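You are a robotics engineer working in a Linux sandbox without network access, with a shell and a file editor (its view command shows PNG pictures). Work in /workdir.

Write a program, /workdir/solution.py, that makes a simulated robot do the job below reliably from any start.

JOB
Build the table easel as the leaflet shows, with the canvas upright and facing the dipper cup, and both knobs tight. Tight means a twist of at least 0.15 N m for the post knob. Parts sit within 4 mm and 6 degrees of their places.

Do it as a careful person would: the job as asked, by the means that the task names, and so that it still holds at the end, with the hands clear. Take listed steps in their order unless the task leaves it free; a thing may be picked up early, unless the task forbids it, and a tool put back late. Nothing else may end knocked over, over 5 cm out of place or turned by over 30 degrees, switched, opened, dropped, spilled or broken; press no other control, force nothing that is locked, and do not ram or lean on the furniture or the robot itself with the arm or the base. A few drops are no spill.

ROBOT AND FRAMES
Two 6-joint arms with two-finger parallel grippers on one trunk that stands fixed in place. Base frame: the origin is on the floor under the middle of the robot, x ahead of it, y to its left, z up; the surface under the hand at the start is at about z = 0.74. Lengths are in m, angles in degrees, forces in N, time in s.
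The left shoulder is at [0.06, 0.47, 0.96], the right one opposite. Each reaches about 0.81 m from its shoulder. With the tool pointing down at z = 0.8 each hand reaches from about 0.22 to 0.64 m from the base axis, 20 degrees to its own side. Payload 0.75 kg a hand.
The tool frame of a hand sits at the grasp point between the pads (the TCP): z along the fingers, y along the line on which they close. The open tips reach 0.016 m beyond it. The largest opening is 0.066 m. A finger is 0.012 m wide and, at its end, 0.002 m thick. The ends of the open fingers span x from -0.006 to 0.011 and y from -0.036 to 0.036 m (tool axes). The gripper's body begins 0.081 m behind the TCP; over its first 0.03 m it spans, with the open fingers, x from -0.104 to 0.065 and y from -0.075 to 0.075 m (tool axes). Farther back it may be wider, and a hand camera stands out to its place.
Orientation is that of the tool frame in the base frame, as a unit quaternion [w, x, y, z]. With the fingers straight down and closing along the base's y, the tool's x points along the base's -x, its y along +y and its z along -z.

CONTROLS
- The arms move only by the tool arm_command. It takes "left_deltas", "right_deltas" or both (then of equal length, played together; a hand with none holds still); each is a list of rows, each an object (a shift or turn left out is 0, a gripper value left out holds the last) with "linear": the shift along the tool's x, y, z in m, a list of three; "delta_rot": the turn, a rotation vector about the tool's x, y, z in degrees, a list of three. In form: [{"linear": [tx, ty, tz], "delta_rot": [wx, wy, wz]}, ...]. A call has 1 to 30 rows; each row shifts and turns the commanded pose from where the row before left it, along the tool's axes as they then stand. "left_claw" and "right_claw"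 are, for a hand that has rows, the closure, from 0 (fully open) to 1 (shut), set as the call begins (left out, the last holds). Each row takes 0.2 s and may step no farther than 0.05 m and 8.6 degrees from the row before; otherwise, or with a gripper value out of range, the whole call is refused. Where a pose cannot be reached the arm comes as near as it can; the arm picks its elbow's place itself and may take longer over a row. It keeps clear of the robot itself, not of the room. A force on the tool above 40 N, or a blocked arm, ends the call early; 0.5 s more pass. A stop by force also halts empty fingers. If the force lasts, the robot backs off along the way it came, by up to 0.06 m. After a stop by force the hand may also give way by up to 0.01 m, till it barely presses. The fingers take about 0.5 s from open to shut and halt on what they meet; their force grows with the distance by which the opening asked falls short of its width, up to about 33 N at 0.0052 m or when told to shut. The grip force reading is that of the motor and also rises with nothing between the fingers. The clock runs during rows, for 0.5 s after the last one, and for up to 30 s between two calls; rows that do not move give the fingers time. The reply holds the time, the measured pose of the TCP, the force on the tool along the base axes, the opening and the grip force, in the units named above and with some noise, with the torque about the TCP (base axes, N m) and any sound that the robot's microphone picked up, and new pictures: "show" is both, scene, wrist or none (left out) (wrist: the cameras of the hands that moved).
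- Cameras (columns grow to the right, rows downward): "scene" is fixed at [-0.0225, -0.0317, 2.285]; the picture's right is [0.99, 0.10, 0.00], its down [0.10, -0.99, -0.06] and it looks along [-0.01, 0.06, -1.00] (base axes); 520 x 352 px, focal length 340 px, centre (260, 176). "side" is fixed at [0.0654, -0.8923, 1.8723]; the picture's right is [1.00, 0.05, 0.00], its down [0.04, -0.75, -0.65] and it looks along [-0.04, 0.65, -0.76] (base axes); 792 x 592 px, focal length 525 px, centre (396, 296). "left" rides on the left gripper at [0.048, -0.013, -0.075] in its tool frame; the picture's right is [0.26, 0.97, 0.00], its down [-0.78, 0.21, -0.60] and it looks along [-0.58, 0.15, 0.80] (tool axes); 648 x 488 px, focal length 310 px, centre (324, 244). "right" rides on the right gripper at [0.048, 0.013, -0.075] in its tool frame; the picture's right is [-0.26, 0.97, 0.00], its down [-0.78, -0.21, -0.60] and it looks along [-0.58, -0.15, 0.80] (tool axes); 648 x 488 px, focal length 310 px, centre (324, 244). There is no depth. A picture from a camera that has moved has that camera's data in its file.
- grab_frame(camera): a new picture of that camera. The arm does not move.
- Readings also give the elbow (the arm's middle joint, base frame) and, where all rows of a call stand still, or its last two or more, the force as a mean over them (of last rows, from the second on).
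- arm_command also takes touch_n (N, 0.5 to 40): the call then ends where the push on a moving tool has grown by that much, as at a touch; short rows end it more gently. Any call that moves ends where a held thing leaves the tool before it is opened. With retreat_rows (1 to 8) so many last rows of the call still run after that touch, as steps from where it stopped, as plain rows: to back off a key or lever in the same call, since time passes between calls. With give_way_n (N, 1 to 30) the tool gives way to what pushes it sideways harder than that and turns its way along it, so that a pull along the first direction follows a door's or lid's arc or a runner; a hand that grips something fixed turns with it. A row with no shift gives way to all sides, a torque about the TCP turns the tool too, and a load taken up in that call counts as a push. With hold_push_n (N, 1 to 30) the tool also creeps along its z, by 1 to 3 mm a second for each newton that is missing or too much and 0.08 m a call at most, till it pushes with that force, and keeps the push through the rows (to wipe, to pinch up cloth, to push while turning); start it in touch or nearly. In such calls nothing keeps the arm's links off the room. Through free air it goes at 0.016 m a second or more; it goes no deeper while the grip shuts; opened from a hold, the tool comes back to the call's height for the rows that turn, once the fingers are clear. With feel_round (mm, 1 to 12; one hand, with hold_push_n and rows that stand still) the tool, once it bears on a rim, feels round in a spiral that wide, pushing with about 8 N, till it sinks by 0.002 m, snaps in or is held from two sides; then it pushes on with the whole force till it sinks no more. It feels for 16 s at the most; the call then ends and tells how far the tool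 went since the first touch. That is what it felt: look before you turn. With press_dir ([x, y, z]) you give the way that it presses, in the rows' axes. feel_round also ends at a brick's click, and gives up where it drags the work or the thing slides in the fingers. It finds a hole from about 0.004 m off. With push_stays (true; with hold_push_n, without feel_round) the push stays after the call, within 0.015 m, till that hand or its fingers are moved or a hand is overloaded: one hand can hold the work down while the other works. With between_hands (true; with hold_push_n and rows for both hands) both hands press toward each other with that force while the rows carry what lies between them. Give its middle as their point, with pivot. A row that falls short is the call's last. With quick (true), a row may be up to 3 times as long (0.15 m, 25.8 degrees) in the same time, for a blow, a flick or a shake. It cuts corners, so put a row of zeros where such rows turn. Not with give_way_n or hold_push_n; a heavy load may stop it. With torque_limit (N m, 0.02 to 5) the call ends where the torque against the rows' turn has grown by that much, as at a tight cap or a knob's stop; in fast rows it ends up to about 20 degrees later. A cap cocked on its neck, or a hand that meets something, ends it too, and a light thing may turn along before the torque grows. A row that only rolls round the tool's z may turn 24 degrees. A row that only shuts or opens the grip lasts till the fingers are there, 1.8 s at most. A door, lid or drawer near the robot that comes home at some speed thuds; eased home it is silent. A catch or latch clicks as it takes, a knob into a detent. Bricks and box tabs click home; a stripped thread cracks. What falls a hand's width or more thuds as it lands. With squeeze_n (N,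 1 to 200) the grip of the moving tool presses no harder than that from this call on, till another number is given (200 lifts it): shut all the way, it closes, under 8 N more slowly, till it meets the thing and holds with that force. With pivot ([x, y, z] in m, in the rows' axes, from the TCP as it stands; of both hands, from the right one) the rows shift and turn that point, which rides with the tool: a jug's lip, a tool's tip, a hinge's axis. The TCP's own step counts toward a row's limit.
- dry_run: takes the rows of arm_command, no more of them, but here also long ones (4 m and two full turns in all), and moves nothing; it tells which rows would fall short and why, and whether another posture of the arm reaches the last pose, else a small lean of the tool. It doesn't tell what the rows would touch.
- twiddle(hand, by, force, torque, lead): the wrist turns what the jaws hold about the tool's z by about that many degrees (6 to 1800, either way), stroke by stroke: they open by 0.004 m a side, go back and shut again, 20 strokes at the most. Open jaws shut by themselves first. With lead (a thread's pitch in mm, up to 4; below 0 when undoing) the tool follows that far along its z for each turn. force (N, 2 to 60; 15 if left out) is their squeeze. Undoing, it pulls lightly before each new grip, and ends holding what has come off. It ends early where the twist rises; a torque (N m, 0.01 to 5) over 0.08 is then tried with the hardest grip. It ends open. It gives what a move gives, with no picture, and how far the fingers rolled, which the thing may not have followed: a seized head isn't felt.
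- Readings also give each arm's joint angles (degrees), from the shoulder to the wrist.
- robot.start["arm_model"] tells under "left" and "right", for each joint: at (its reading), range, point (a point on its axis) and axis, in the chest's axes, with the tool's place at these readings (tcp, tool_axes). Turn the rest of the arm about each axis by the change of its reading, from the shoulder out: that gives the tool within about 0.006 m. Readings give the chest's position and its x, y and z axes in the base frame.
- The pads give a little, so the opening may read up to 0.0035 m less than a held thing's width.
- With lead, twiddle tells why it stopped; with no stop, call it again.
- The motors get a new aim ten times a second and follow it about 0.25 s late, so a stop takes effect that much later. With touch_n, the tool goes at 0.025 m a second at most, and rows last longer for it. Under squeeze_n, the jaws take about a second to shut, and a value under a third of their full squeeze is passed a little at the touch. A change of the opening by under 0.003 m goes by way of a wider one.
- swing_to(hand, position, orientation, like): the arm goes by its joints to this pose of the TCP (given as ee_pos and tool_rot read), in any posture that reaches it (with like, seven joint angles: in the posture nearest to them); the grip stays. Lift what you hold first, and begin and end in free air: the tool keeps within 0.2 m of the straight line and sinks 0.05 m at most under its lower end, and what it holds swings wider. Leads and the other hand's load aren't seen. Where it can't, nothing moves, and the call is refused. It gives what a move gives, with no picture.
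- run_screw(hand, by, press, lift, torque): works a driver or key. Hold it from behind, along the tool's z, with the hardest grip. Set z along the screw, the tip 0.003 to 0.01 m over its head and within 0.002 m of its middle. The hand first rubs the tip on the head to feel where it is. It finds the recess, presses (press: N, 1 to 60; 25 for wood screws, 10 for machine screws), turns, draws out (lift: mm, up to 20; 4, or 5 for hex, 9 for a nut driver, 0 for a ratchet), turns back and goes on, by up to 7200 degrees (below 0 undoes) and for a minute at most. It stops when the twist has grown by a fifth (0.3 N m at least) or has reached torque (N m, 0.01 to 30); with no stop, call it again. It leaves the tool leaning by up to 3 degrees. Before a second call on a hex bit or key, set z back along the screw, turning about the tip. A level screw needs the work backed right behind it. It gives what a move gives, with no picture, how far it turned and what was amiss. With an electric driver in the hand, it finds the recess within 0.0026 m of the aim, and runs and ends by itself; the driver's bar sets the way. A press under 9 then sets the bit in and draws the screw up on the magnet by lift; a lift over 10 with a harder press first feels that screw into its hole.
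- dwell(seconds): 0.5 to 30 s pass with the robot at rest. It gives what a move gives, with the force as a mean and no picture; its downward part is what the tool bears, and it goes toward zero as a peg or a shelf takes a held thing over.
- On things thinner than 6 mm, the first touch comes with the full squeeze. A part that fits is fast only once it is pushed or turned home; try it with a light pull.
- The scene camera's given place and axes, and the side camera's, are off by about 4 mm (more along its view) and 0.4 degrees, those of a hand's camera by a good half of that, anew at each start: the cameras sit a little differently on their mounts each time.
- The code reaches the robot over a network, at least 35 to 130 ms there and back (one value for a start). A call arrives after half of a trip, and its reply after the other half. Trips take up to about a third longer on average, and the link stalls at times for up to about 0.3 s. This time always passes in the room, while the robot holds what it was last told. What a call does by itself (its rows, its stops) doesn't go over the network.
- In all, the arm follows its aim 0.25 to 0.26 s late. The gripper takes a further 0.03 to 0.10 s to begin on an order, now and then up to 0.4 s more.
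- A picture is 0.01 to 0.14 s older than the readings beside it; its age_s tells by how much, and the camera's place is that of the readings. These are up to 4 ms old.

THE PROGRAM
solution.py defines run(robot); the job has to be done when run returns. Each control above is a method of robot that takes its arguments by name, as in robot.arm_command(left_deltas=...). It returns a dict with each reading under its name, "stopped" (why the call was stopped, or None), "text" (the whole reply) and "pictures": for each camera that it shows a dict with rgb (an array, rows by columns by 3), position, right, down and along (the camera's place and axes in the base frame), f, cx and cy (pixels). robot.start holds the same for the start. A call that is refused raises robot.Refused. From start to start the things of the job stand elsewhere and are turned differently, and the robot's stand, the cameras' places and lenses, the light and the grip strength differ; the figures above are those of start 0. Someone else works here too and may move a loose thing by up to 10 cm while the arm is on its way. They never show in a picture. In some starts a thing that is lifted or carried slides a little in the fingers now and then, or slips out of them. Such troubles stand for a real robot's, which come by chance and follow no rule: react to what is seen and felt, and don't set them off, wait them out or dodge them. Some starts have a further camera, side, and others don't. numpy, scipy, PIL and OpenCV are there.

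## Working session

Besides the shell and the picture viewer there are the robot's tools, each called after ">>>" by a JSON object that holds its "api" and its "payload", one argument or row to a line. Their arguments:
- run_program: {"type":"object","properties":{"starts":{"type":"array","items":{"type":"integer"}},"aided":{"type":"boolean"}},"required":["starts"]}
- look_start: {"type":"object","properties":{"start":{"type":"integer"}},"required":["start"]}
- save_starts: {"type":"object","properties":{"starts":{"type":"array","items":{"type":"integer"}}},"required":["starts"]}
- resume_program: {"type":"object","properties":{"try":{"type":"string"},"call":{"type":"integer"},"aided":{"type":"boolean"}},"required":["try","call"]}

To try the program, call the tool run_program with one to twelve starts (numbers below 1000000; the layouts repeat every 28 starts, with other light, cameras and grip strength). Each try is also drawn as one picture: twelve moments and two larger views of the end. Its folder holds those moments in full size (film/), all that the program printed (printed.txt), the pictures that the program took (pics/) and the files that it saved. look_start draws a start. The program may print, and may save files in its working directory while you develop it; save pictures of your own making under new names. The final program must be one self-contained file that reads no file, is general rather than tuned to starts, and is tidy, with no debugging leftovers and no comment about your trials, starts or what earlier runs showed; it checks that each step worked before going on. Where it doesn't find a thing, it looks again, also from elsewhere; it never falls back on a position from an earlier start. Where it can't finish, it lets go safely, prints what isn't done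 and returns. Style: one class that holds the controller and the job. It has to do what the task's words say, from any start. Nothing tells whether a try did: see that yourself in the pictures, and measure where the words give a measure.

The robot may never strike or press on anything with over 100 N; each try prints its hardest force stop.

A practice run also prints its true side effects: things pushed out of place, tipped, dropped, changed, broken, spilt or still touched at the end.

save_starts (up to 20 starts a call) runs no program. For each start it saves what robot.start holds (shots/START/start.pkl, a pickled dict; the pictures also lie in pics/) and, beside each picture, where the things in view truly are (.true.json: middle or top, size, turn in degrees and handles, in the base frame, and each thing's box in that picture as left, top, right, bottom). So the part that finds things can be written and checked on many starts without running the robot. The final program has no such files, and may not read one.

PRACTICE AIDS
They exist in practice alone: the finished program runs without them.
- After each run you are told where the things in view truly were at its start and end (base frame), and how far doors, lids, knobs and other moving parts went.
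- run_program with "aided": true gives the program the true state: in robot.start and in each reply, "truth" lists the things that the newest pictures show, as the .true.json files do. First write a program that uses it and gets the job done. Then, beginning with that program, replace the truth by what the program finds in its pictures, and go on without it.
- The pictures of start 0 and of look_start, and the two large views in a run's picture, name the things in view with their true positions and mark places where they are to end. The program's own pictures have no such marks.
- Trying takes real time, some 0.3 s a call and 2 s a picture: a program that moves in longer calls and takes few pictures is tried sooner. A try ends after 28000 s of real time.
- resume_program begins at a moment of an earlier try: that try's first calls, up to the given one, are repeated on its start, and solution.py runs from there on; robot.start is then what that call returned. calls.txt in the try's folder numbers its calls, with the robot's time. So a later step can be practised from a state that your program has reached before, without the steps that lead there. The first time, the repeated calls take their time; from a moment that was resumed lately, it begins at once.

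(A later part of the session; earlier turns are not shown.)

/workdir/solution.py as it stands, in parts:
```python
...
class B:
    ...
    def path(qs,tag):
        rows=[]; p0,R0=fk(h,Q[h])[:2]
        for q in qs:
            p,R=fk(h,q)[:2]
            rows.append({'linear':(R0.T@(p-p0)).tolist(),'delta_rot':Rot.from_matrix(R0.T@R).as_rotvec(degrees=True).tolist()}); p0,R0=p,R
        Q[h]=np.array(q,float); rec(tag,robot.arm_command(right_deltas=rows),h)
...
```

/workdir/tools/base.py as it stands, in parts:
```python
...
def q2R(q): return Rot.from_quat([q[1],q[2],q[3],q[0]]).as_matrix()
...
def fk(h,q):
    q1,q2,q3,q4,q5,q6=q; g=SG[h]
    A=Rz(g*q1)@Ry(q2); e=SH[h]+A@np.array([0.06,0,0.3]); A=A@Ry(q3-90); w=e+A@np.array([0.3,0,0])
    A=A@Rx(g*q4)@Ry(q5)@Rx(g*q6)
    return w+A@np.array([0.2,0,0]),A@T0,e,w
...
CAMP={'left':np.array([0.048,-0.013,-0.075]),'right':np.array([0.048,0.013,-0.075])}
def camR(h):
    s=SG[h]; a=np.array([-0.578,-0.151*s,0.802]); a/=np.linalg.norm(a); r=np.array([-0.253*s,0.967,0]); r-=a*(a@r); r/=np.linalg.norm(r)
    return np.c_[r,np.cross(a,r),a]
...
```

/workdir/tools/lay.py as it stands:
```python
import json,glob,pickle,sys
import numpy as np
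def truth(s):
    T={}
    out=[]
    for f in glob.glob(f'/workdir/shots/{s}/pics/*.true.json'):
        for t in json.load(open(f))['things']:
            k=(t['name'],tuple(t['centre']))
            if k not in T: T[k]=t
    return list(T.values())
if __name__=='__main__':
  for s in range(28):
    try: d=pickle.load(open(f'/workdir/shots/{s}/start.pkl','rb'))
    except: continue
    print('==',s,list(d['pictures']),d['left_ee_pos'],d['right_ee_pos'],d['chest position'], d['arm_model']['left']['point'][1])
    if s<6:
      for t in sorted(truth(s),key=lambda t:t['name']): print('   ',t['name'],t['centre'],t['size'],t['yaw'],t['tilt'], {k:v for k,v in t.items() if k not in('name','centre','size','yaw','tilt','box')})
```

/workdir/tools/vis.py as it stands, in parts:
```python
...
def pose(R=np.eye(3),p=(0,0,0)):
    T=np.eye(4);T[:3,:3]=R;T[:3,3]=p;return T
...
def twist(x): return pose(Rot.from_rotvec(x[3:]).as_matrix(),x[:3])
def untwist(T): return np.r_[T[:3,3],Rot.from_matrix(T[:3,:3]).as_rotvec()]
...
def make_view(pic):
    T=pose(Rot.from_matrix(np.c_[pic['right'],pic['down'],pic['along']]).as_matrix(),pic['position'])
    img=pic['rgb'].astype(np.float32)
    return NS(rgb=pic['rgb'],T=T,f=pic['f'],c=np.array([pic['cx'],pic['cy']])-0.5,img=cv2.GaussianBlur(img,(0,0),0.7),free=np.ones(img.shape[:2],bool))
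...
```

View /workdir/start0/pics/000_side.png

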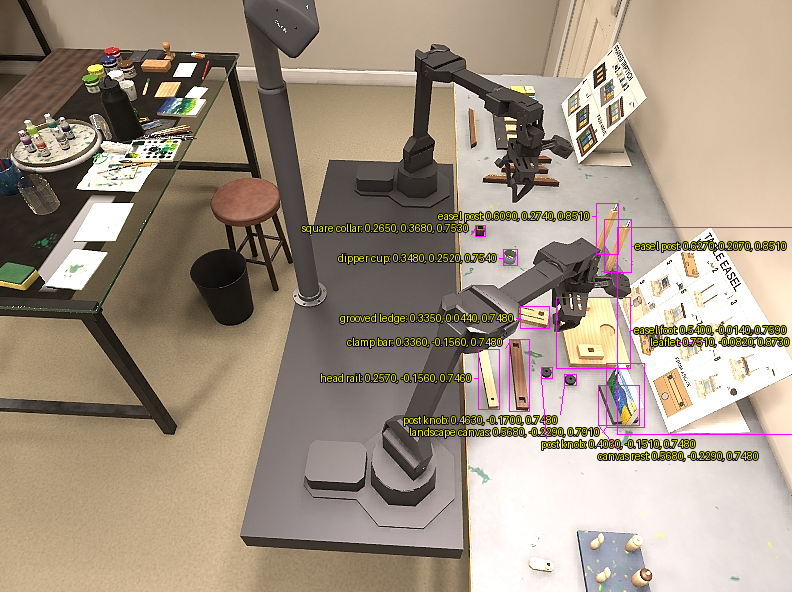

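View /workdir/view/lay.png

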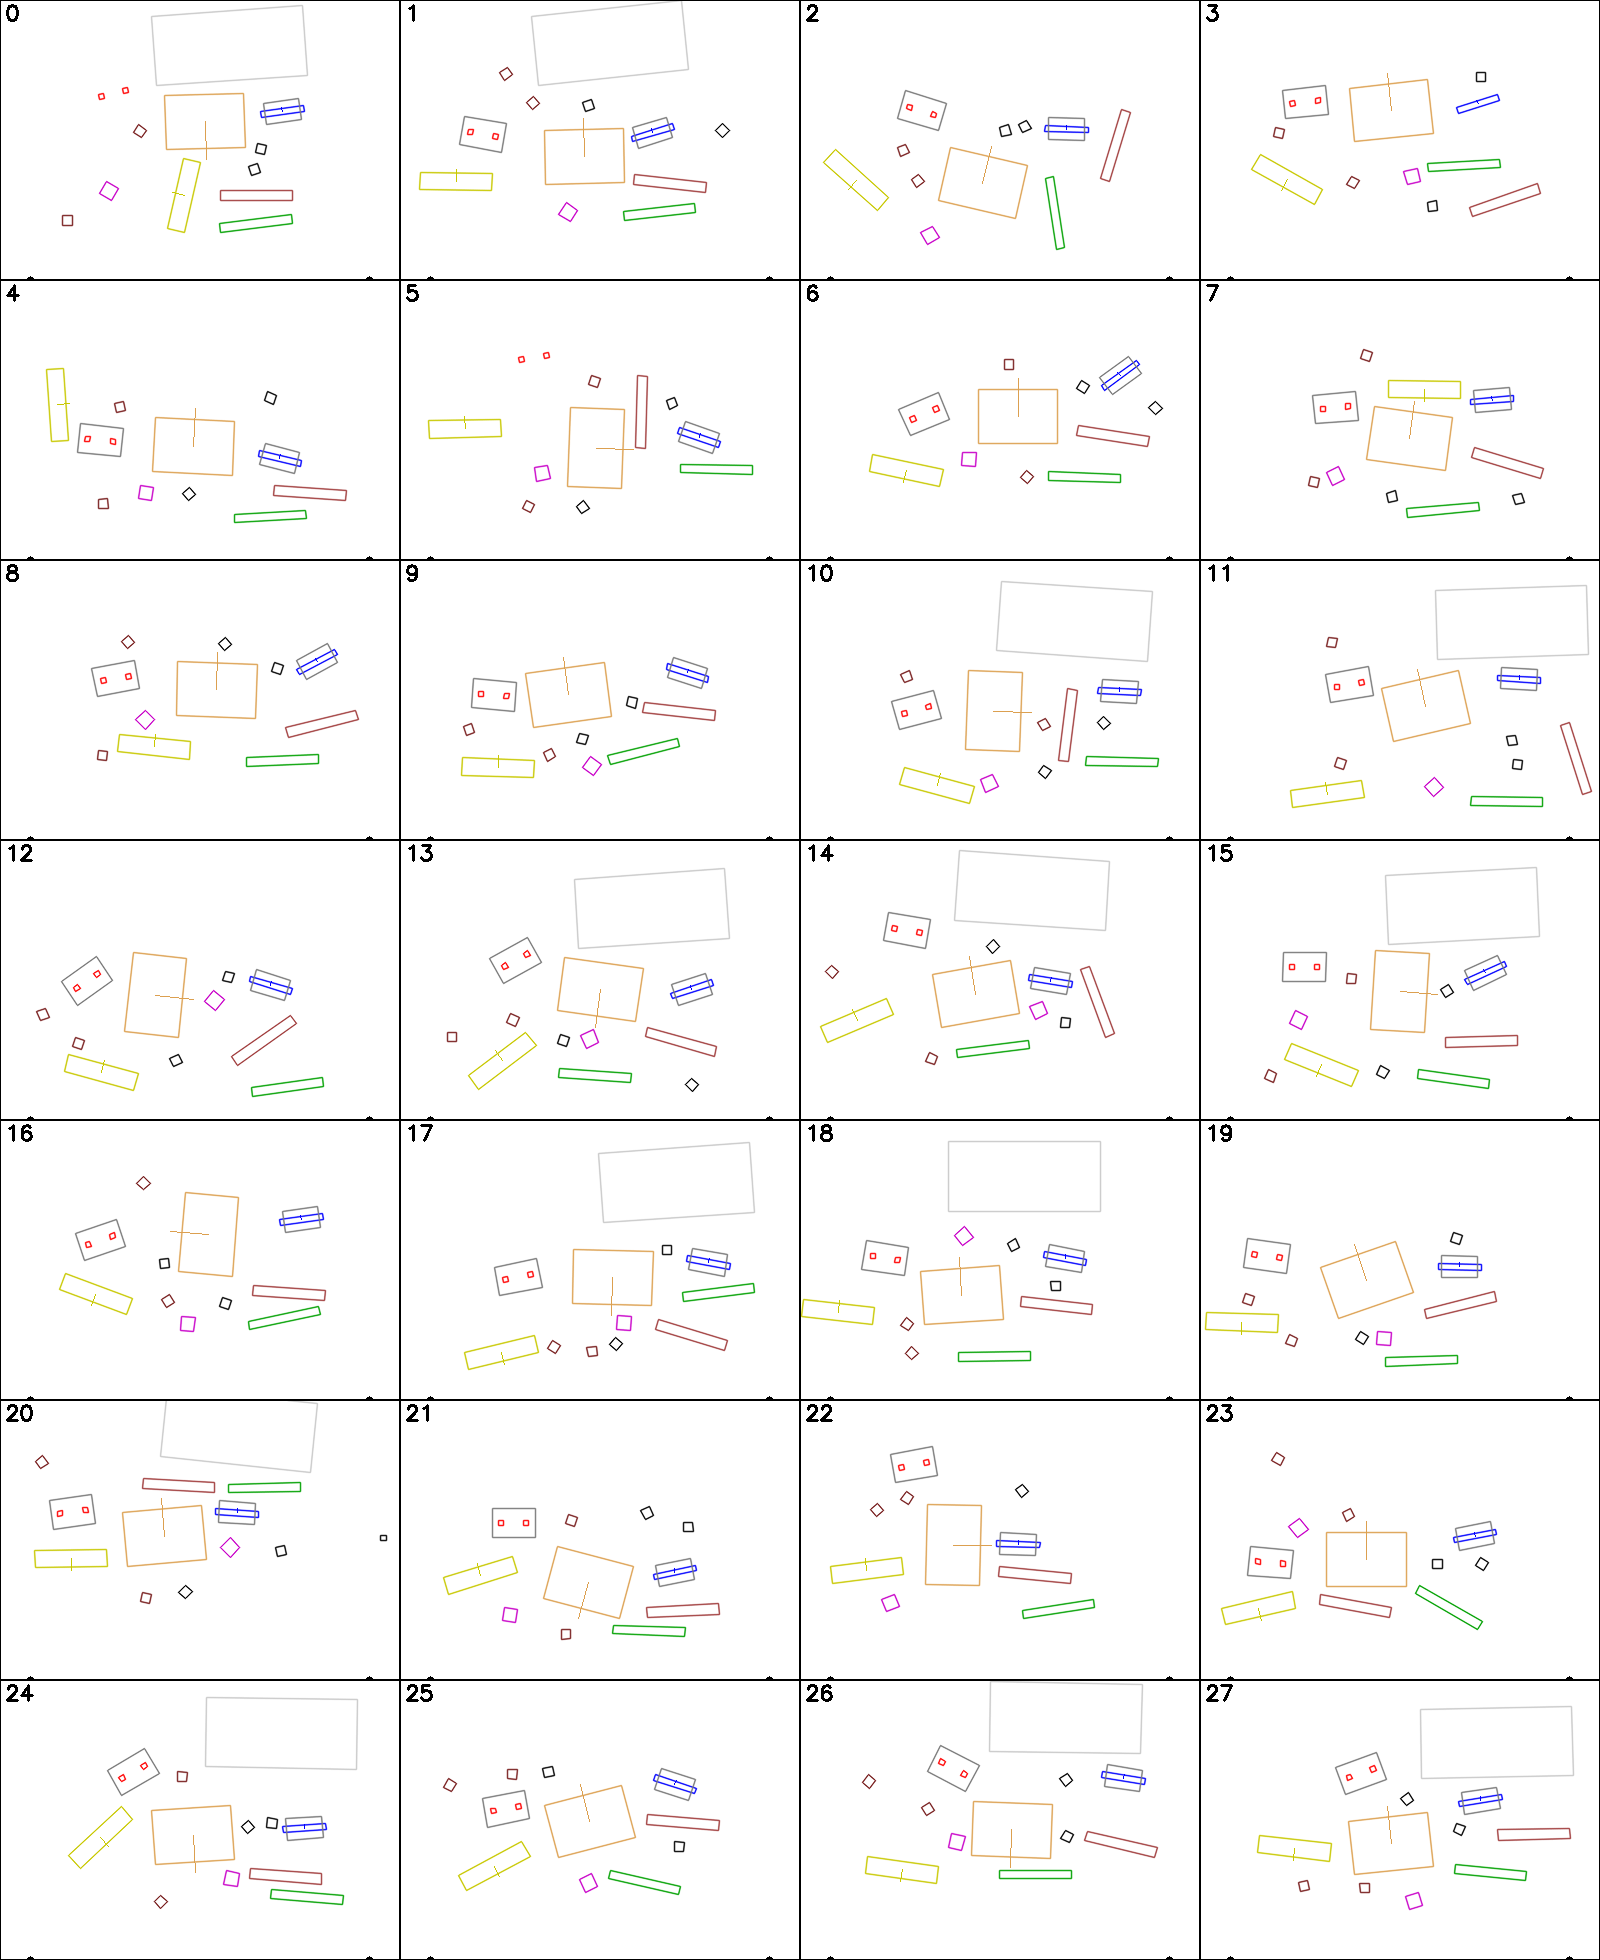

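```bash
cd /workdir; cp /tmp/k2.pkl tools/ ; python3 tools/k3.py 2>&1 | head -30; python3 - <<'E'
import pickle,numpy as np
S=set()
for s in range(28):
    d=pickle.load(open(f'shots/{s}/start.pkl','rb'))
    S.add((tuple(np.round(d['chest position'],2)),tuple(np.round(d['arm_model']['left']['point'][1],2))[2],round(d['pictures']['left']['f'],1),round(d['pictures']['right']['f'],1)))
print(S)
print(d['text'][:1500])
E
ls runs/008_start2 runs/009_start2 runs/010_start2 runs/011_start2; ls runs/003_start0/pics | head -30
```

```text
c med chi2 3.4 [-0.46  1.23  0.32]
[[ 0.49 -0.98  0.83 -0.16 -1.3  -0.28 -0.44 -0.98  0.43  2.99 -2.31 -0.69]
 [ 0.    0.06 -0.18  0.73 -0.07  3.02  0.    0.05  0.02  0.4   0.04  1.82]
 [-1.32 -1.27  1.1   0.17 -0.16 -0.08  1.53  0.51 -0.64  0.12  0.22  0.12]
 [ 0.    0.    0.    0.    0.    0.    0.    0.    0.    0.    0.    0.  ]
 [ 0.    0.    0.    0.    0.    0.    0.    0.    0.    0.    0.    0.  ]]
rms [1.39 0.71 1.58 0.33 0.38 0.09] med [0.22 0.18 0.25 0.24 0.11 0.04]
cb med chi2 3.2 [-0.43  1.19  0.32]
[[ 0.5  -0.89  0.73 -0.16 -1.3  -0.27 -0.44 -0.89  0.34  3.   -2.31 -0.7 ]
 [ 0.    0.06 -0.17  0.69  0.01  0.27  0.    0.05  0.04  0.3   0.19  2.14]
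 [-1.35 -1.25  1.14  0.18 -0.16 -0.08  1.51  0.48 -0.68  0.12  0.22  0.12]
 [ 0.   -0.1   0.08  0.01 -0.02  0.17  0.   -0.1   0.04  0.03 -0.03 -0.04]
 [ 0.    0.    0.    0.    0.    0.    0.    0.    0.    0.    0.    0.  ]]
rms [1.38 0.7  1.58 0.32 0.38 0.09] med [0.23 0.19 0.24 0.23 0.1  0.04]
cbt med chi2 1.8 [-0.03  0.1   0.24]
[[ 0.16 -1.42  0.28 -0.29 -1.29 -0.61 -0.86 -0.73  0.21  2.92 -2.29 -1.12]
 [ 0.    0.03 -0.1   0.13  0.    0.24  0.    0.02 -0.03  0.02  0.17  0.38]
 [-1.5  -1.55  1.41  0.12  0.01  0.06  1.63  0.23  1.48  0.16  0.02 -0.03]
 [ 0.   -0.16  0.03 -0.04 -0.    0.06  0.   -0.08  0.02  0.04  0.01 -0.01]
 [-4.08 -0.31  0.39  0.58  0.82 -0.02 -6.2  -0.17  2.34 -0.06  0.56 -0.1 ]]
rms [1.23 0.72 1.59 0.27 0.36 0.08] med [0.16 0.12 0.17 0.14 0.08 0.04]
37 [ 43.  64.  20.  40. 102.  61.] [ 0.    8.78  3.09 -0.26  0.    0.02] [-3.5  4.9  5.   0.6  1.  -0.1]
42 [ 68.  63.  22. -34. 109. -58.] [ 0.    8.7   3.04  0.2  -0.06 -0.01] [ 1.5 -1.8 -1.1 -0.   0.2 -0.3]
43 [ 68.  67.  14. -34. 113. -60.] [ 0.    8.76  3.    0.2  -0.05 -0.01] [-1.1 -1.1 -0.2  0.  -0.  -0.3]
44 [ 68.  67.  14. -34. 114. -59.] [ 0.    8.77  3.    0.2  -0.06 -0.01] [ 4.2 -1.5 -6.6 -0.4 -1.4 -0.1]
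45 [ 68.  68.  13. -34. 114. -58.] [ 0.    8.77  2.99  0.19 -0.06 -0.01] [-2.1 -0.  -1.1 -0.1 -0.4 -0. ]
46 [ 68.  69.  13. -33. 115. -58.] [ 0.    8.79  2.99  0.19 -0.07 -0.01] [-3.3  0.1  0.7 -0.1 -0.1 -0.1]
47 [ 68.  67.  13. -33. 116. -57.] [ 0.    8.75  2.99  0.19 -0.06 -0.01] [  7.5  -1.8 -10.3  -0.5  -2.3   0. ]
{((np.float64(-0.0), np.float64(0.0), np.float64(0.96)), np.float64(0.0), 309.7, 309.7)}
time: 0.0
left_ee_pos: [0.3233, 0.1421, 1.0434]
left_tool_rot: [-0.005, 0.002, 1.0, 0.005]
left_ft_force: [1.0, -0.2, -0.7]
left_wrist_torque: [0.01, 0.0, 0.04]
left_gripper_width: 0.066
left_grasp_force: 0.0
left_joint angles: [51.2, 12.6, 0.0, 76.7, 0.1, 91.5, 51.0]
left_elbow: [0.1398, 0.3731, 1.239]
right_ee_pos: [0.3199, -0.1486, 1.0436]
right_tool_rot: [-0.005, -0.003, 1.0, -0.003]
right_ft_force: [0.3, 0.7, 0.4]
right_wrist_torque: [-0.04, 0.01, 0.02]
right_gripper_width: 0.0659
right_grasp_force: 0.1
right_joint angles: [50.9, 11.0, 0.0, 79.0, 0.2, 90.7, 50.6]
right_elbow: [0.1321, -0.3818, 1.2442]
chest position: [0.0, 0.0002, 0.9601]
chest axes: [[1.0, 0.0, 0.0], [0.0, 1.0, 0.0], [0.0, 0.0, 1.0]]
runs/008_start2:
calls.txt
film
film.png
pics
printed.txt
solution.py

runs/009_start2:
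calls.txt
film
film.png
fr.pkl
pics
printed.txt
solution.py

runs/010_start2:
calls.txt
film
film.png
fr.pkl
pics
printed.txt
solution.py

runs/011_start2:
calls.txt
film
film.png
fr.pkl
pics
printed.txt
solution.py
000_left.json
000_left.png
000_right.json
000_right.png
000_scene.json
000_scene.png
000_side.json
000_side.png
002_right.json
002_right.png
003_right.json
003_right.png
004_right.json
004_right.png
006_right.json
006_right.png
007_right.json
007_right.png
008_right.json
008_right.png
009_right.json
009_right.png
011_right.json
011_right.png
```

```bash
cd /workdir; ls runs/003_start0/pics/*.png runs/004_start11/pics/*.png | tr '\n' ' '; python3 - <<'E'
import cv2,numpy as np,glob
f=sorted(glob.glob('runs/004_start11/pics/*_right.png')+glob.glob('runs/004_start11/pics/*_left.png'))[2:14]
ims=[cv2.resize(cv2.imread(x),None,fx=.6,fy=.6,interpolation=cv2.INTER_AREA) for x in f]
while len(ims)%4: ims.append(ims[0]*0)
cv2.imwrite('view/a.png',np.vstack([np.hstack(ims[i:i+4]) for i in range(0,len(ims),4)]));print(f)
E
```

```text
runs/003_start0/pics/000_left.png runs/003_start0/pics/000_right.png runs/003_start0/pics/000_scene.png runs/003_start0/pics/000_side.png runs/003_start0/pics/002_right.png runs/003_start0/pics/003_right.png runs/003_start0/pics/004_right.png runs/003_start0/pics/006_right.png runs/003_start0/pics/007_right.png runs/003_start0/pics/008_right.png runs/003_start0/pics/009_right.png runs/003_start0/pics/011_right.png runs/004_start11/pics/000_left.png runs/004_start11/pics/000_right.png runs/004_start11/pics/000_scene.png runs/004_start11/pics/000_side.png runs/004_start11/pics/002_right.png runs/004_start11/pics/004_right.png runs/004_start11/pics/005_right.png runs/004_start11/pics/006_right.png runs/004_start11/pics/008_right.png runs/004_start11/pics/009_right.png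 runs/004_start11/pics/010_right.png runs/004_start11/pics/012_right.png runs/004_start11/pics/013_right.png runs/004_start11/pics/014_right.png runs/004_start11/pics/016_right.png ['runs/004_start11/pics/002_right.png', 'runs/004_start11/pics/004_right.png', 'runs/004_start11/pics/005_right.png', 'runs/004_start11/pics/006_right.png', 'runs/004_start11/pics/008_right.png', 'runs/004_start11/pics/009_right.png', 'runs/004_start11/pics/010_right.png', 'runs/004_start11/pics/012_right.png', 'runs/004_start11/pics/013_right.png', 'runs/004_start11/pics/014_right.png', 'runs/004_start11/pics/016_right.png']
```

View /workdir/view/a.png

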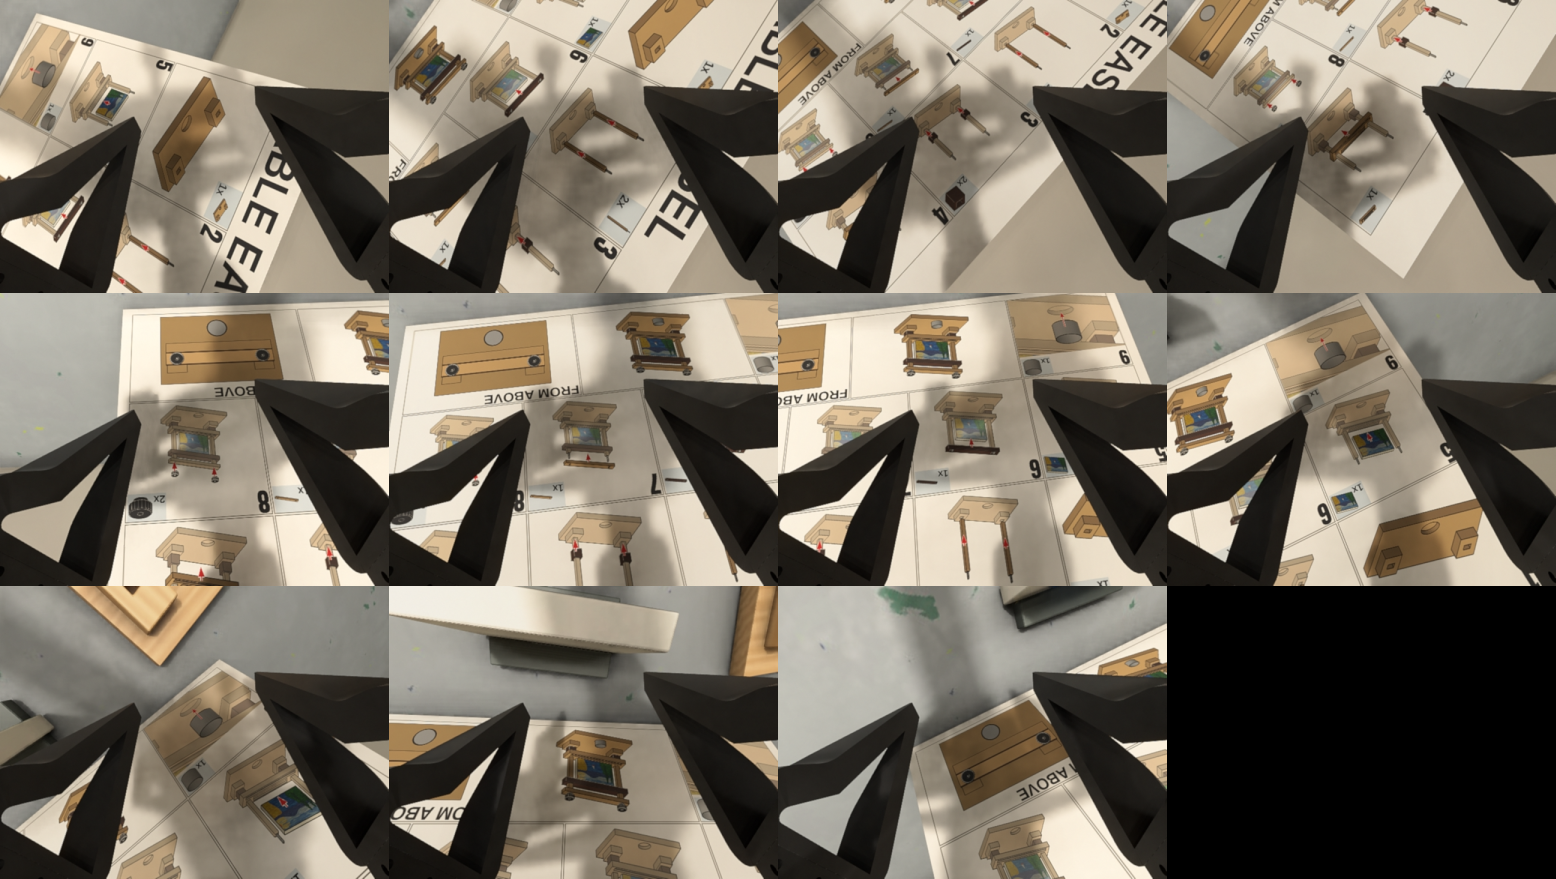

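```bash
cd /workdir; python3 - <<'E'
import cv2,numpy as np,pickle
L=pickle.load(open('runs/006_start2/log.pkl','rb'))[-8:]
ims=[]
for i in (0,3,5):
  for h in('left','right'):
    d=L[i]; im=np.clip((d['pictures'][h]['rgb'][...,::-1]/255.)**0.55*255,0,255).astype(np.uint8).copy()
    for x in range(0,648,50): cv2.line(im,(x,0),(x,488),(0,255,255) if x%100==0 else (0,120,120),1)
    for y in range(0,488,50): cv2.line(im,(0,y),(648,y),(0,255,255) if y%100==0 else (0,120,120),1)
    cv2.putText(im,'%s %.4f'%(h,d[h+'_gripper_width']),(5,20),0,.6,(0,0,255),2); ims.append(im)
cv2.imwrite('view/a.png',np.vstack([np.hstack(ims[i:i+2]) for i in(0,2,4)]))
E
```

```text
(no output)
```

View /workdir/view/a.png

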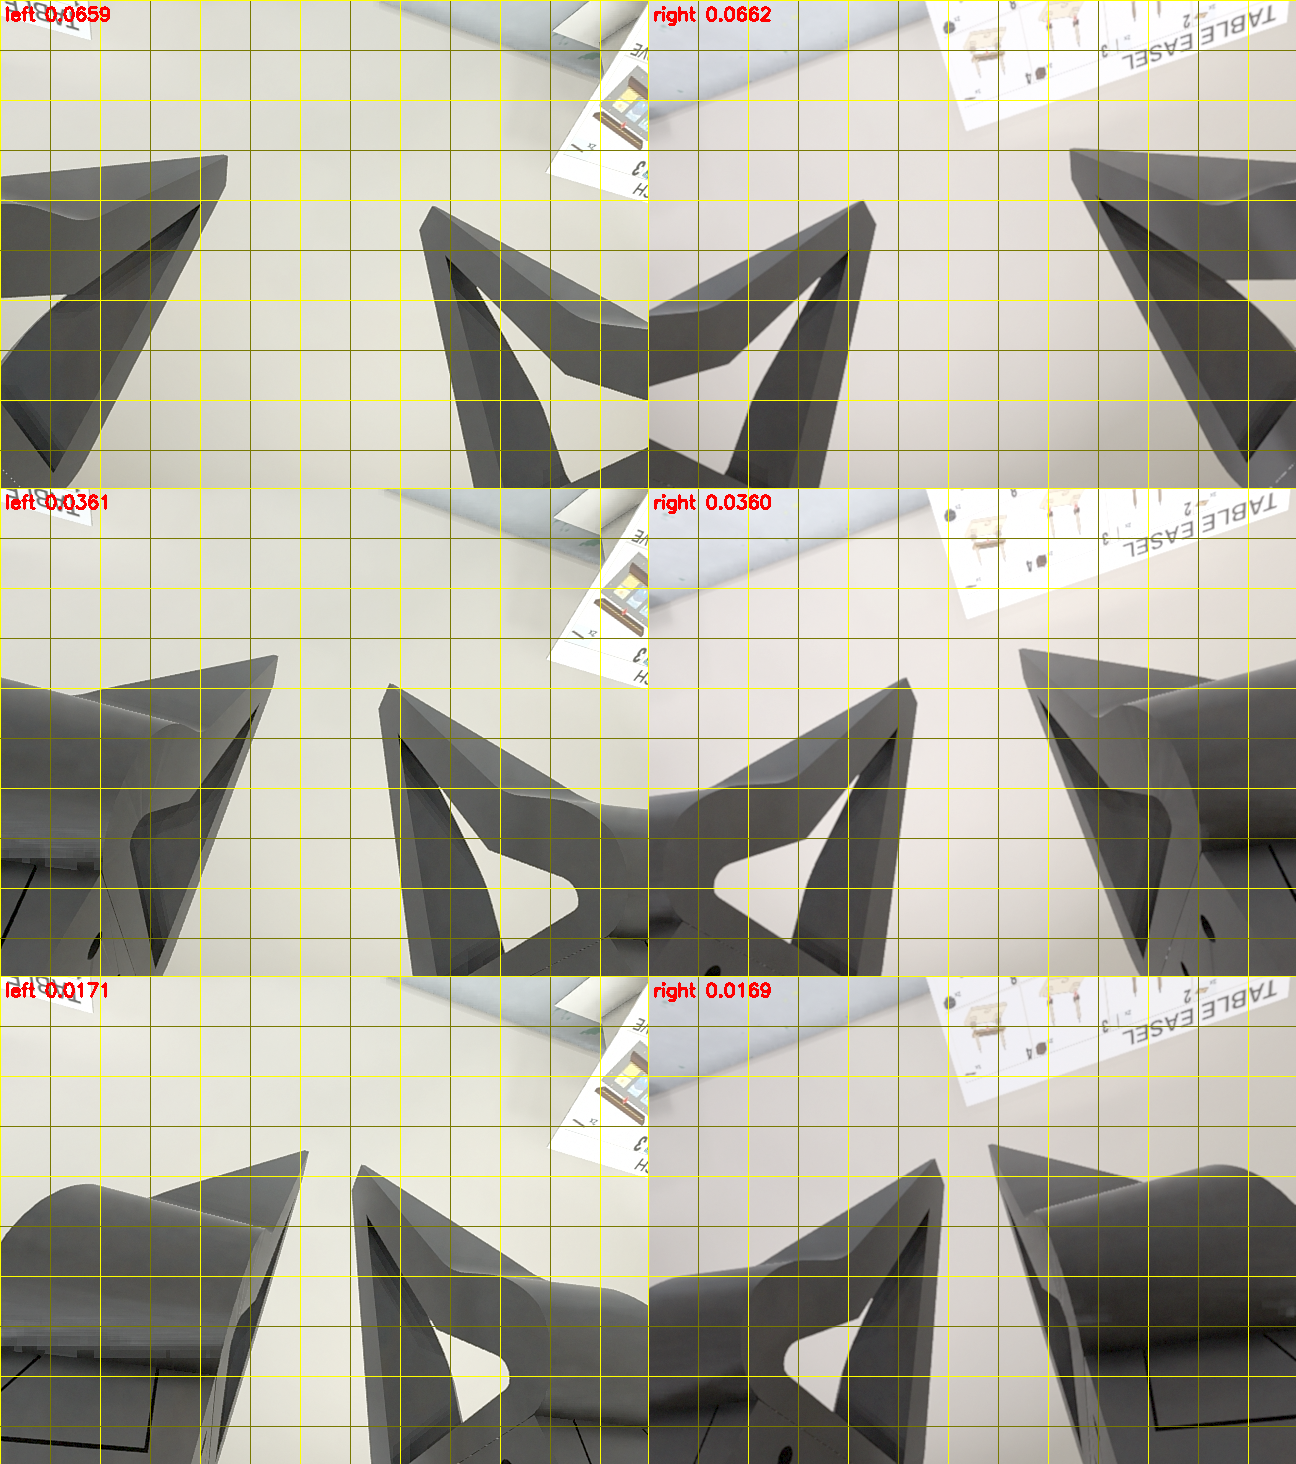

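```bash
cd /workdir; cat > /tmp/fm.py <<'E'
import sys; sys.path.insert(0,'/workdir/tools')
from geo import *
L=pickle.load(open('runs/006_start2/log.pkl','rb'))[-8:]
mount={'left':[-1.5,-1.55,1.41,0.12,0.01,0.06],'right':[1.63,0.23,1.48,0.16,0.02,-0.03]}
D=[]
for d in L[:7]:
  for h in('left','right'):
    im=d['pictures'][h]['rgb']; m=(cv2.GaussianBlur(im,(0,0),1).max(2)<105); m[:130]=0
    T=pose(camR(h),CAMP[h])@twist(np.array(mount[h])*[1e-3,1e-3,1e-3,.0175,.0175,.0175]); D.append((inv(T),d[h+'_gripper_width'],m,im))
def pieces(x):
    a=[(x[0],0,16),(x[1],0,16),(x[1],2,16),(x[2],0,-60),(x[3],0,-30),(x[4],x[5],x[6]),(-10,60,-60)]
    b=[(x[7],0,x[8]),(x[9],0,x[10]),(x[11],x[12],x[13]),(x[14],x[15],x[16]),(0,0,-60),(0,60,-60)]
    return [np.array(a)/1e3,np.array(b)/1e3]
def mask(T,w,x):
    m=np.zeros((488,648),np.uint8)
    for P in pieces(x):
        for s in(-1,1):
            Pc=ap(T,(P+[0,w/2,0])*[1,s,1]); uv=Pc[:,:2]/np.maximum(Pc[:,2:],0.005)*309.7+[323.5,243.5]
            cv2.fillConvexPoly(m,cv2.convexHull(np.round(uv).astype(np.int32)),1)
    return m>0
def cost(x):
    c=0
    for T,w,m,_ in D:
        k=mask(T,w,x); c+=6*(m&~k).sum()+(k&~m).sum()
    return c
x=np.array([-2.5,7.5,-13,20,22,20,-30, 30,-38,32,-50,32,22,-36,32,30,-48.]); c=cost(x)
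for st in(4,2,1,.5):
    for rep in range(6):
        ch=0
        for i in range(len(x)):
            for s in(st,-st):
                y=x.copy();y[i]+=s;k=cost(y)
                if k<c: x,c,ch=y,k,1
        if not ch: break
    print(st,c,x.tolist())
o=[]
for T,w,m,im in D[0:2]+D[6:8]+D[10:12]:
    im=im[...,::-1].copy(); cv2.drawContours(im,cv2.findContours(mask(T,w,x).astype(np.uint8),0,1)[0],-1,(0,0,255),1); o.append(cv2.resize(im,None,fx=.7,fy=.7))
cv2.imwrite('view/a.png',np.vstack([np.hstack(o[0::2]),np.hstack(o[1::2])]))
print(pieces(x))
E
python3 /tmp/fm.py
```

```text
4 287820 [-2.5, 7.5, -17.0, -4.0, 18.0, 24.0, -30.0, 14.0, -34.0, 8.0, -38.0, 24.0, 30.0, -40.0, 28.0, 26.0, -52.0]
2 275497 [-2.5, 7.5, -17.0, -8.0, 18.0, 24.0, -32.0, 10.0, -34.0, 8.0, -38.0, 24.0, 28.0, -40.0, 28.0, 26.0, -50.0]
1 271084 [-2.5, 7.5, -18.0, -8.0, 18.0, 24.0, -32.0, 4.0, -29.0, 3.0, -36.0, 24.0, 27.0, -40.0, 28.0, 26.0, -49.0]
0.5 264584 [-2.0, 8.0, -17.5, -8.5, 18.0, 24.0, -32.5, 3.5, -29.0, 2.0, -35.5, 24.0, 27.0, -40.0, 28.0, 26.0, -49.0]
[array([[-0.002 ,  0.    ,  0.016 ],
       [ 0.008 ,  0.    ,  0.016 ],
       [ 0.008 ,  0.002 ,  0.016 ],
       [-0.0175,  0.    , -0.06  ],
       [-0.0085,  0.    , -0.03  ],
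       [ 0.018 ,  0.024 , -0.0325],
       [-0.01  ,  0.06  , -0.06  ]]), array([[ 0.0035,  0.    , -0.029 ],
       [ 0.002 ,  0.    , -0.0355],
       [ 0.024 ,  0.027 , -0.04  ],
       [ 0.028 ,  0.026 , -0.049 ],
       [ 0.    ,  0.    , -0.06  ],
       [ 0.    ,  0.06  , -0.06  ]])]
```

View /workdir/view/a.png

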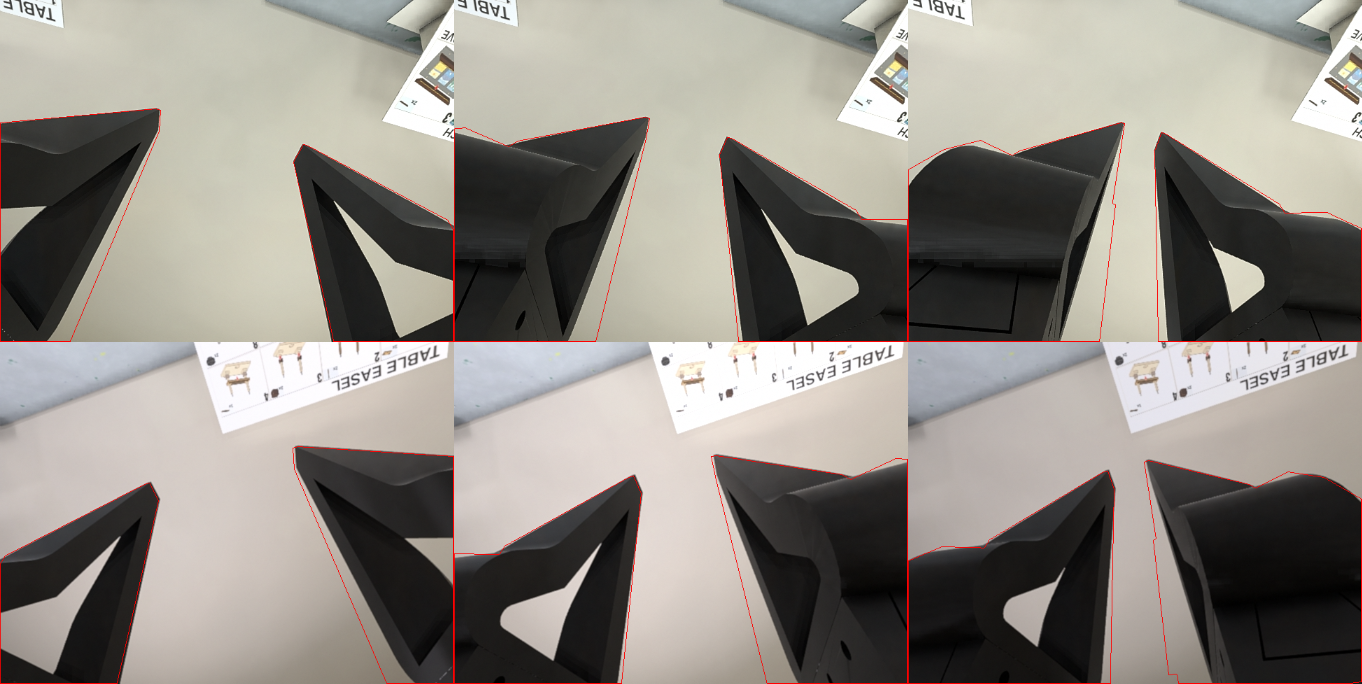

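```bash
cd /workdir; python3 - <<'E'
import cv2,numpy as np,pickle
L=pickle.load(open('runs/006_start2/log.pkl','rb'))[:-8]
ims=[]
for i,d in enumerate(L):
  for h,p in d['pictures'].items():
    im=np.clip((p['rgb'][...,::-1]/255.)**0.6*255,0,255).astype(np.uint8).copy(); cv2.putText(im,'%d %s'%(i,h),(5,20),0,.6,(0,0,255),2); ims.append(cv2.resize(im,None,fx=.75,fy=.75,interpolation=cv2.INTER_AREA))
print(len(ims)); ims=ims[:9]
while len(ims)%3: ims.append(ims[0]*0)
cv2.imwrite('view/a.png',np.vstack([np.hstack(ims[i:i+3]) for i in range(0,len(ims),3)]))
E
```

```text
8
```

View /workdir/view/a.png

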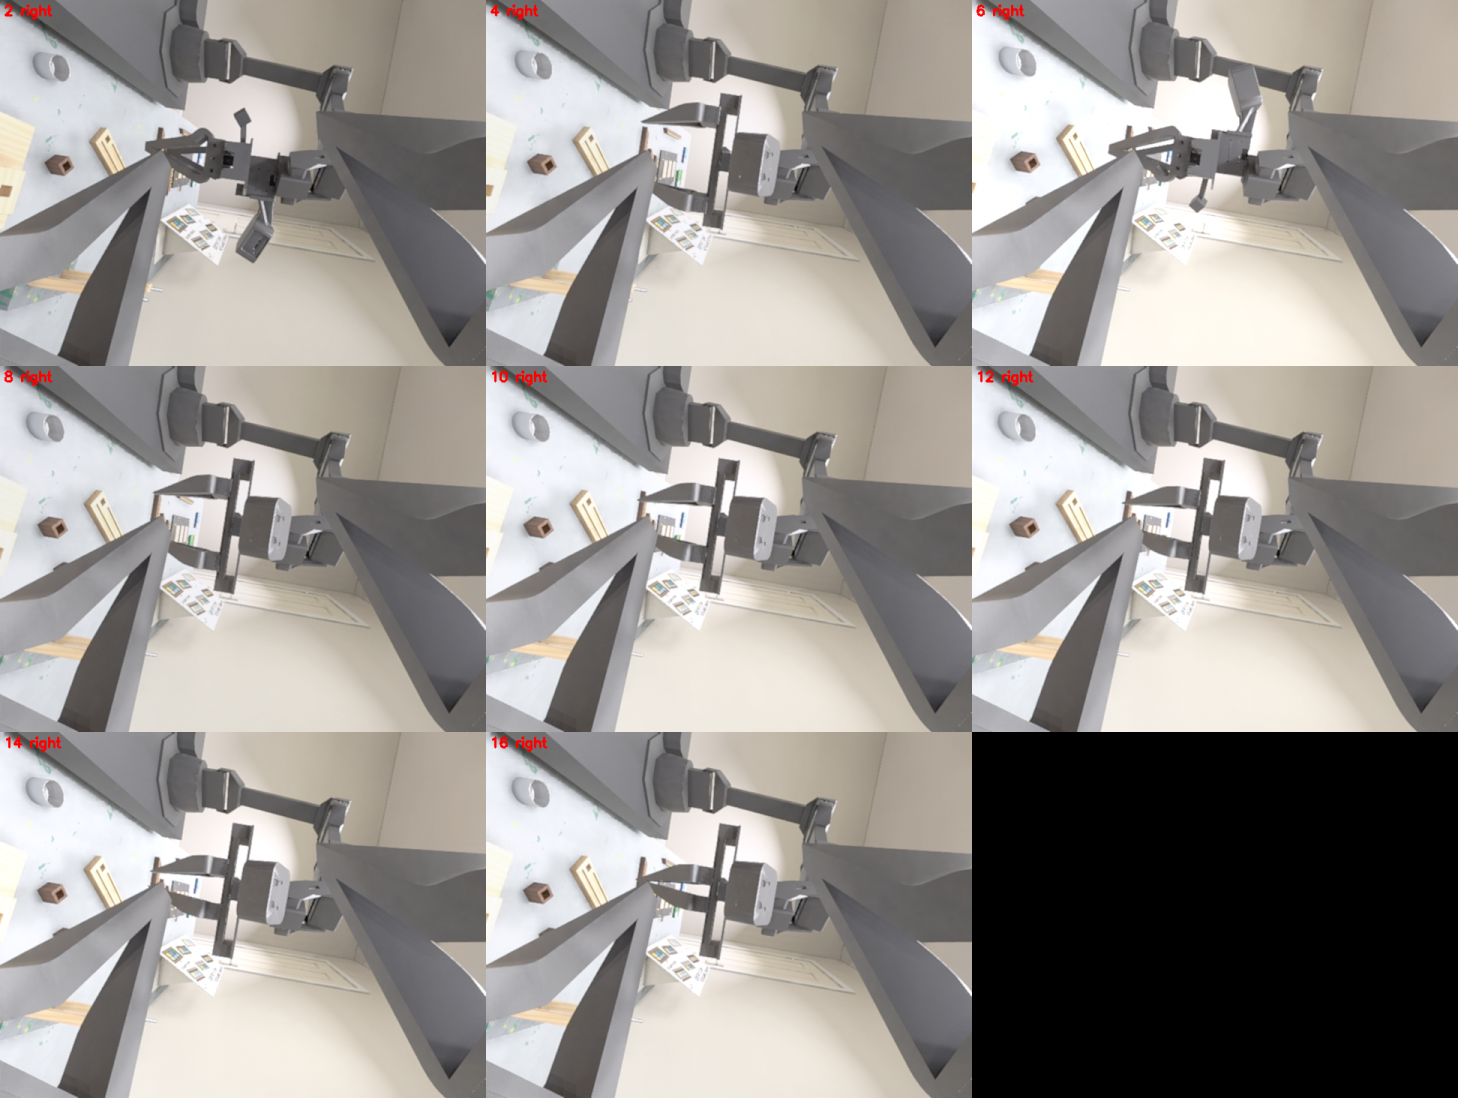

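```bash
cd /workdir; df -h . | tail -1; du -sh runs shots; python3 - <<'E'
import sys; sys.path.insert(0,'/workdir/tools')
from geo import *
np.set_printoptions(suppress=True,linewidth=200,precision=4)
L=pickle.load(open('runs/007_start2/log.pkl','rb'))
for h in('left','right'):
    X=[]
    for d in L:
        if h in d['pictures'] and h+'_ee_pos' in d:
            v=make_view(d['pictures'][h]); X.append(inv(pose(q2R(d[h+'_tool_rot']),d[h+'_ee_pos']))@v.T)
    X=np.array(X); R=Rot.from_matrix(X[:,:3,:3]); print(h,len(X),X[:,:3,3].mean(0)*1e3,X[:,:3,3].std(0)*1e3,R.mean().as_rotvec(degrees=True),R.as_rotvec(degrees=True).std(0))
print({k:v for k,v in L[5].items() if k not in('pictures','truth','text')}); print({k:v for k,v in list(L[5]['pictures'].values())[0].items() if k!='rgb'})
X={'left':[],'right':[]}
for s in range(28):
    d=pickle.load(open(f'shots/{s}/start.pkl','rb'))
    for h in X: X[h].append(untwist(inv(pose(q2R(d[h+'_tool_rot']),d[h+'_ee_pos']))@make_view(d['pictures'][h]).T)*[1e3,1e3,1e3,57.296,57.296,57.296])
for h in X: print(np.mean(X[h],0),np.std(X[h],0))
E
head -12 runs/011_start2/calls.txt | cut -c1-200
```

```text
/dev/vda        252G  1.8G   80G   3% /
228M	runs
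152M	shots
left 36 [ 47.4721 -12.5776 -74.3674] [0.4502 0.3431 0.2701] [-31.1562 -23.9956  72.5162] [0.0582 0.0594 0.0414]
right 36 [ 47.8843  12.8491 -75.0707] [0.592  0.6252 0.4252] [-25.6969 -33.354  100.8936] [0.0776 0.0604 0.0484]
{'stopped': None, 'time': 20.1, 'left_ee_pos': [0.385, 0.1535, 0.9817], 'left_tool_rot': [0.299, 0.859, -0.22, 0.353], 'left_ft_force': [0.0, -1.5, 1.4], 'left_mean force': [-0.29, 0.1, 0.86], 'left_wrist_torque': [0.07, -0.03, 0.04], 'left_gripper_width': 0.066, 'left_grasp_force': 0.0, 'left_joint angles': [38.4, -2.8, 0.0, 126.6, 80.4, 13.4, 116.3], 'left_elbow': [0.0982, 0.4426, 1.2619], 'right_ee_pos': [0.2195, -0.4503, 1.0974], 'right_tool_rot': [0.001, 0.001, 1.0, 0.007], 'right_ft_force': [1.4, 0.6, 0.7], 'right_mean force': [0.85, 0.39, 0.62], 'right_wrist_torque': [-0.02, 0.03, 0.0], 'right_gripper_width': 0.0662, 'right_grasp_force': 0.0, 'right_joint angles': [6.1, -37.1, 0.0, 115.2, 0.8, 101.7, 6.3], 'right_elbow': [-0.0746, -0.4847, 1.2345], "left joints allow a turn about the tool's z of": [290.0, -60.0], 'chest position': [-0.0, -0.0, 0.9599], 'chest axes': [[1.0, 0.0, 0.0], [0.0, 1.0, 0.0], [0.0, 0.0, 1.0]]}
{'position': array([0.3878, 0.2048, 1.0546]), 'right': array([-0.4022, -0.7421,  0.5361]), 'down': array([-0.9112,  0.3813, -0.1557]), 'along': array([-0.0889, -0.5512, -0.8296]), 'f': 309.7, 'cx': 324.0, 'cy': 244.0, 'age_s': 0.025}
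[ 47.7151 -12.6669 -74.352  -31.1652 -23.9492  72.4552] [0.3329 0.2818 0.2084 0.0616 0.0574 0.0752]
[ 47.7627  12.6579 -74.8509 -25.6426 -33.3864 100.839 ] [0.6037 0.6024 0.1286 0.0567 0.0712 0.075 ]
1 1.5 s swing_to
2 2.6 s swing_to
3 6.2 s dwell
4 7.1 s arm_command
5 8.1 s arm_command
6 9.0 s arm_command
7 10.0 s arm_command
8 10.9 s arm_command
9 11.8 s arm_command
10 12.8 s arm_command
11 13.7 s arm_command
12 14.7 s arm_command
```

```bash
cd /workdir; python3 - <<'E'
import sys; sys.path.insert(0,'/workdir/tools')
from geo import *
np.set_printoptions(suppress=True,linewidth=200,precision=3)
for run in('007_start2','005_start9'):
 L=pickle.load(open(f'runs/{run}/log.pkl','rb'))
 for h in('left','right'):
    A=[];y=[];y2=[];y3=[]
    for d in L:
        if h in d['pictures'] and h+'_ee_pos' in d:
            v=make_view(d['pictures'][h]); R=q2R(d[h+'_tool_rot']); A.append(np.c_[R,np.eye(3)]); y.append(v.T[:3,3]-d[h+'_ee_pos']); p=fk(h,np.delete(d[h+'_joint angles'],2))[0]; y2.append(v.T[:3,3]-p); y3.append(d[h+'_ee_pos']-p)
    A=np.vstack(A)
    for Y in(y,y2,y3):
        Y=np.concatenate(Y)*1e3; x=np.linalg.lstsq(A,Y,rcond=None)[0]; r=(Y-A@x).reshape(-1,3); print(run,h,len(r),x,r.std(0),np.median(abs(r),0))
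E
```

```text
007_start2 left 36 [ 47.568 -12.568 -74.79   -0.463   0.103  -0.536] [0.181 0.131 0.139] [0.144 0.111 0.107]
007_start2 left 36 [ 47.427 -12.596 -75.021  -0.771   0.425  -0.34 ] [0.209 0.248 0.291] [0.159 0.192 0.176]
007_start2 left 36 [-0.141 -0.027 -0.231 -0.308  0.322  0.196] [0.262 0.213 0.303] [0.21  0.153 0.234]
007_start2 right 36 [ 47.601  12.583 -74.83   -0.547  -0.867  -0.033] [0.171 0.161 0.153] [0.126 0.115 0.112]
007_start2 right 36 [ 47.645  12.577 -75.299  -0.714  -1.101  -0.149] [0.309 0.23  0.301] [0.192 0.119 0.207]
007_start2 right 36 [ 0.045 -0.006 -0.469 -0.167 -0.233 -0.117] [0.283 0.221 0.311] [0.197 0.159 0.246]
005_start9 left 9 [ 47.425 -12.609 -74.702  -0.113   0.555  -0.325] [0.108 0.21  0.151] [0.081 0.189 0.087]
005_start9 left 9 [ 47.933 -12.321 -75.155  -0.307   0.25   -0.535] [0.191 0.272 0.169] [0.149 0.261 0.082]
005_start9 left 9 [ 0.508  0.288 -0.453 -0.194 -0.305 -0.21 ] [0.268 0.284 0.173] [0.192 0.102 0.132]
005_start9 right 11 [ 47.77   12.544 -75.414  -1.051   0.18   -0.556] [0.084 0.162 0.131] [0.076 0.124 0.101]
005_start9 right 11 [ 48.112  12.588 -75.822  -0.975   0.081  -0.875] [0.214 0.175 0.294] [0.139 0.129 0.226]
005_start9 right 11 [ 0.343  0.044 -0.409  0.076 -0.099 -0.32 ] [0.206 0.2   0.206] [0.104 0.146 0.174]
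```

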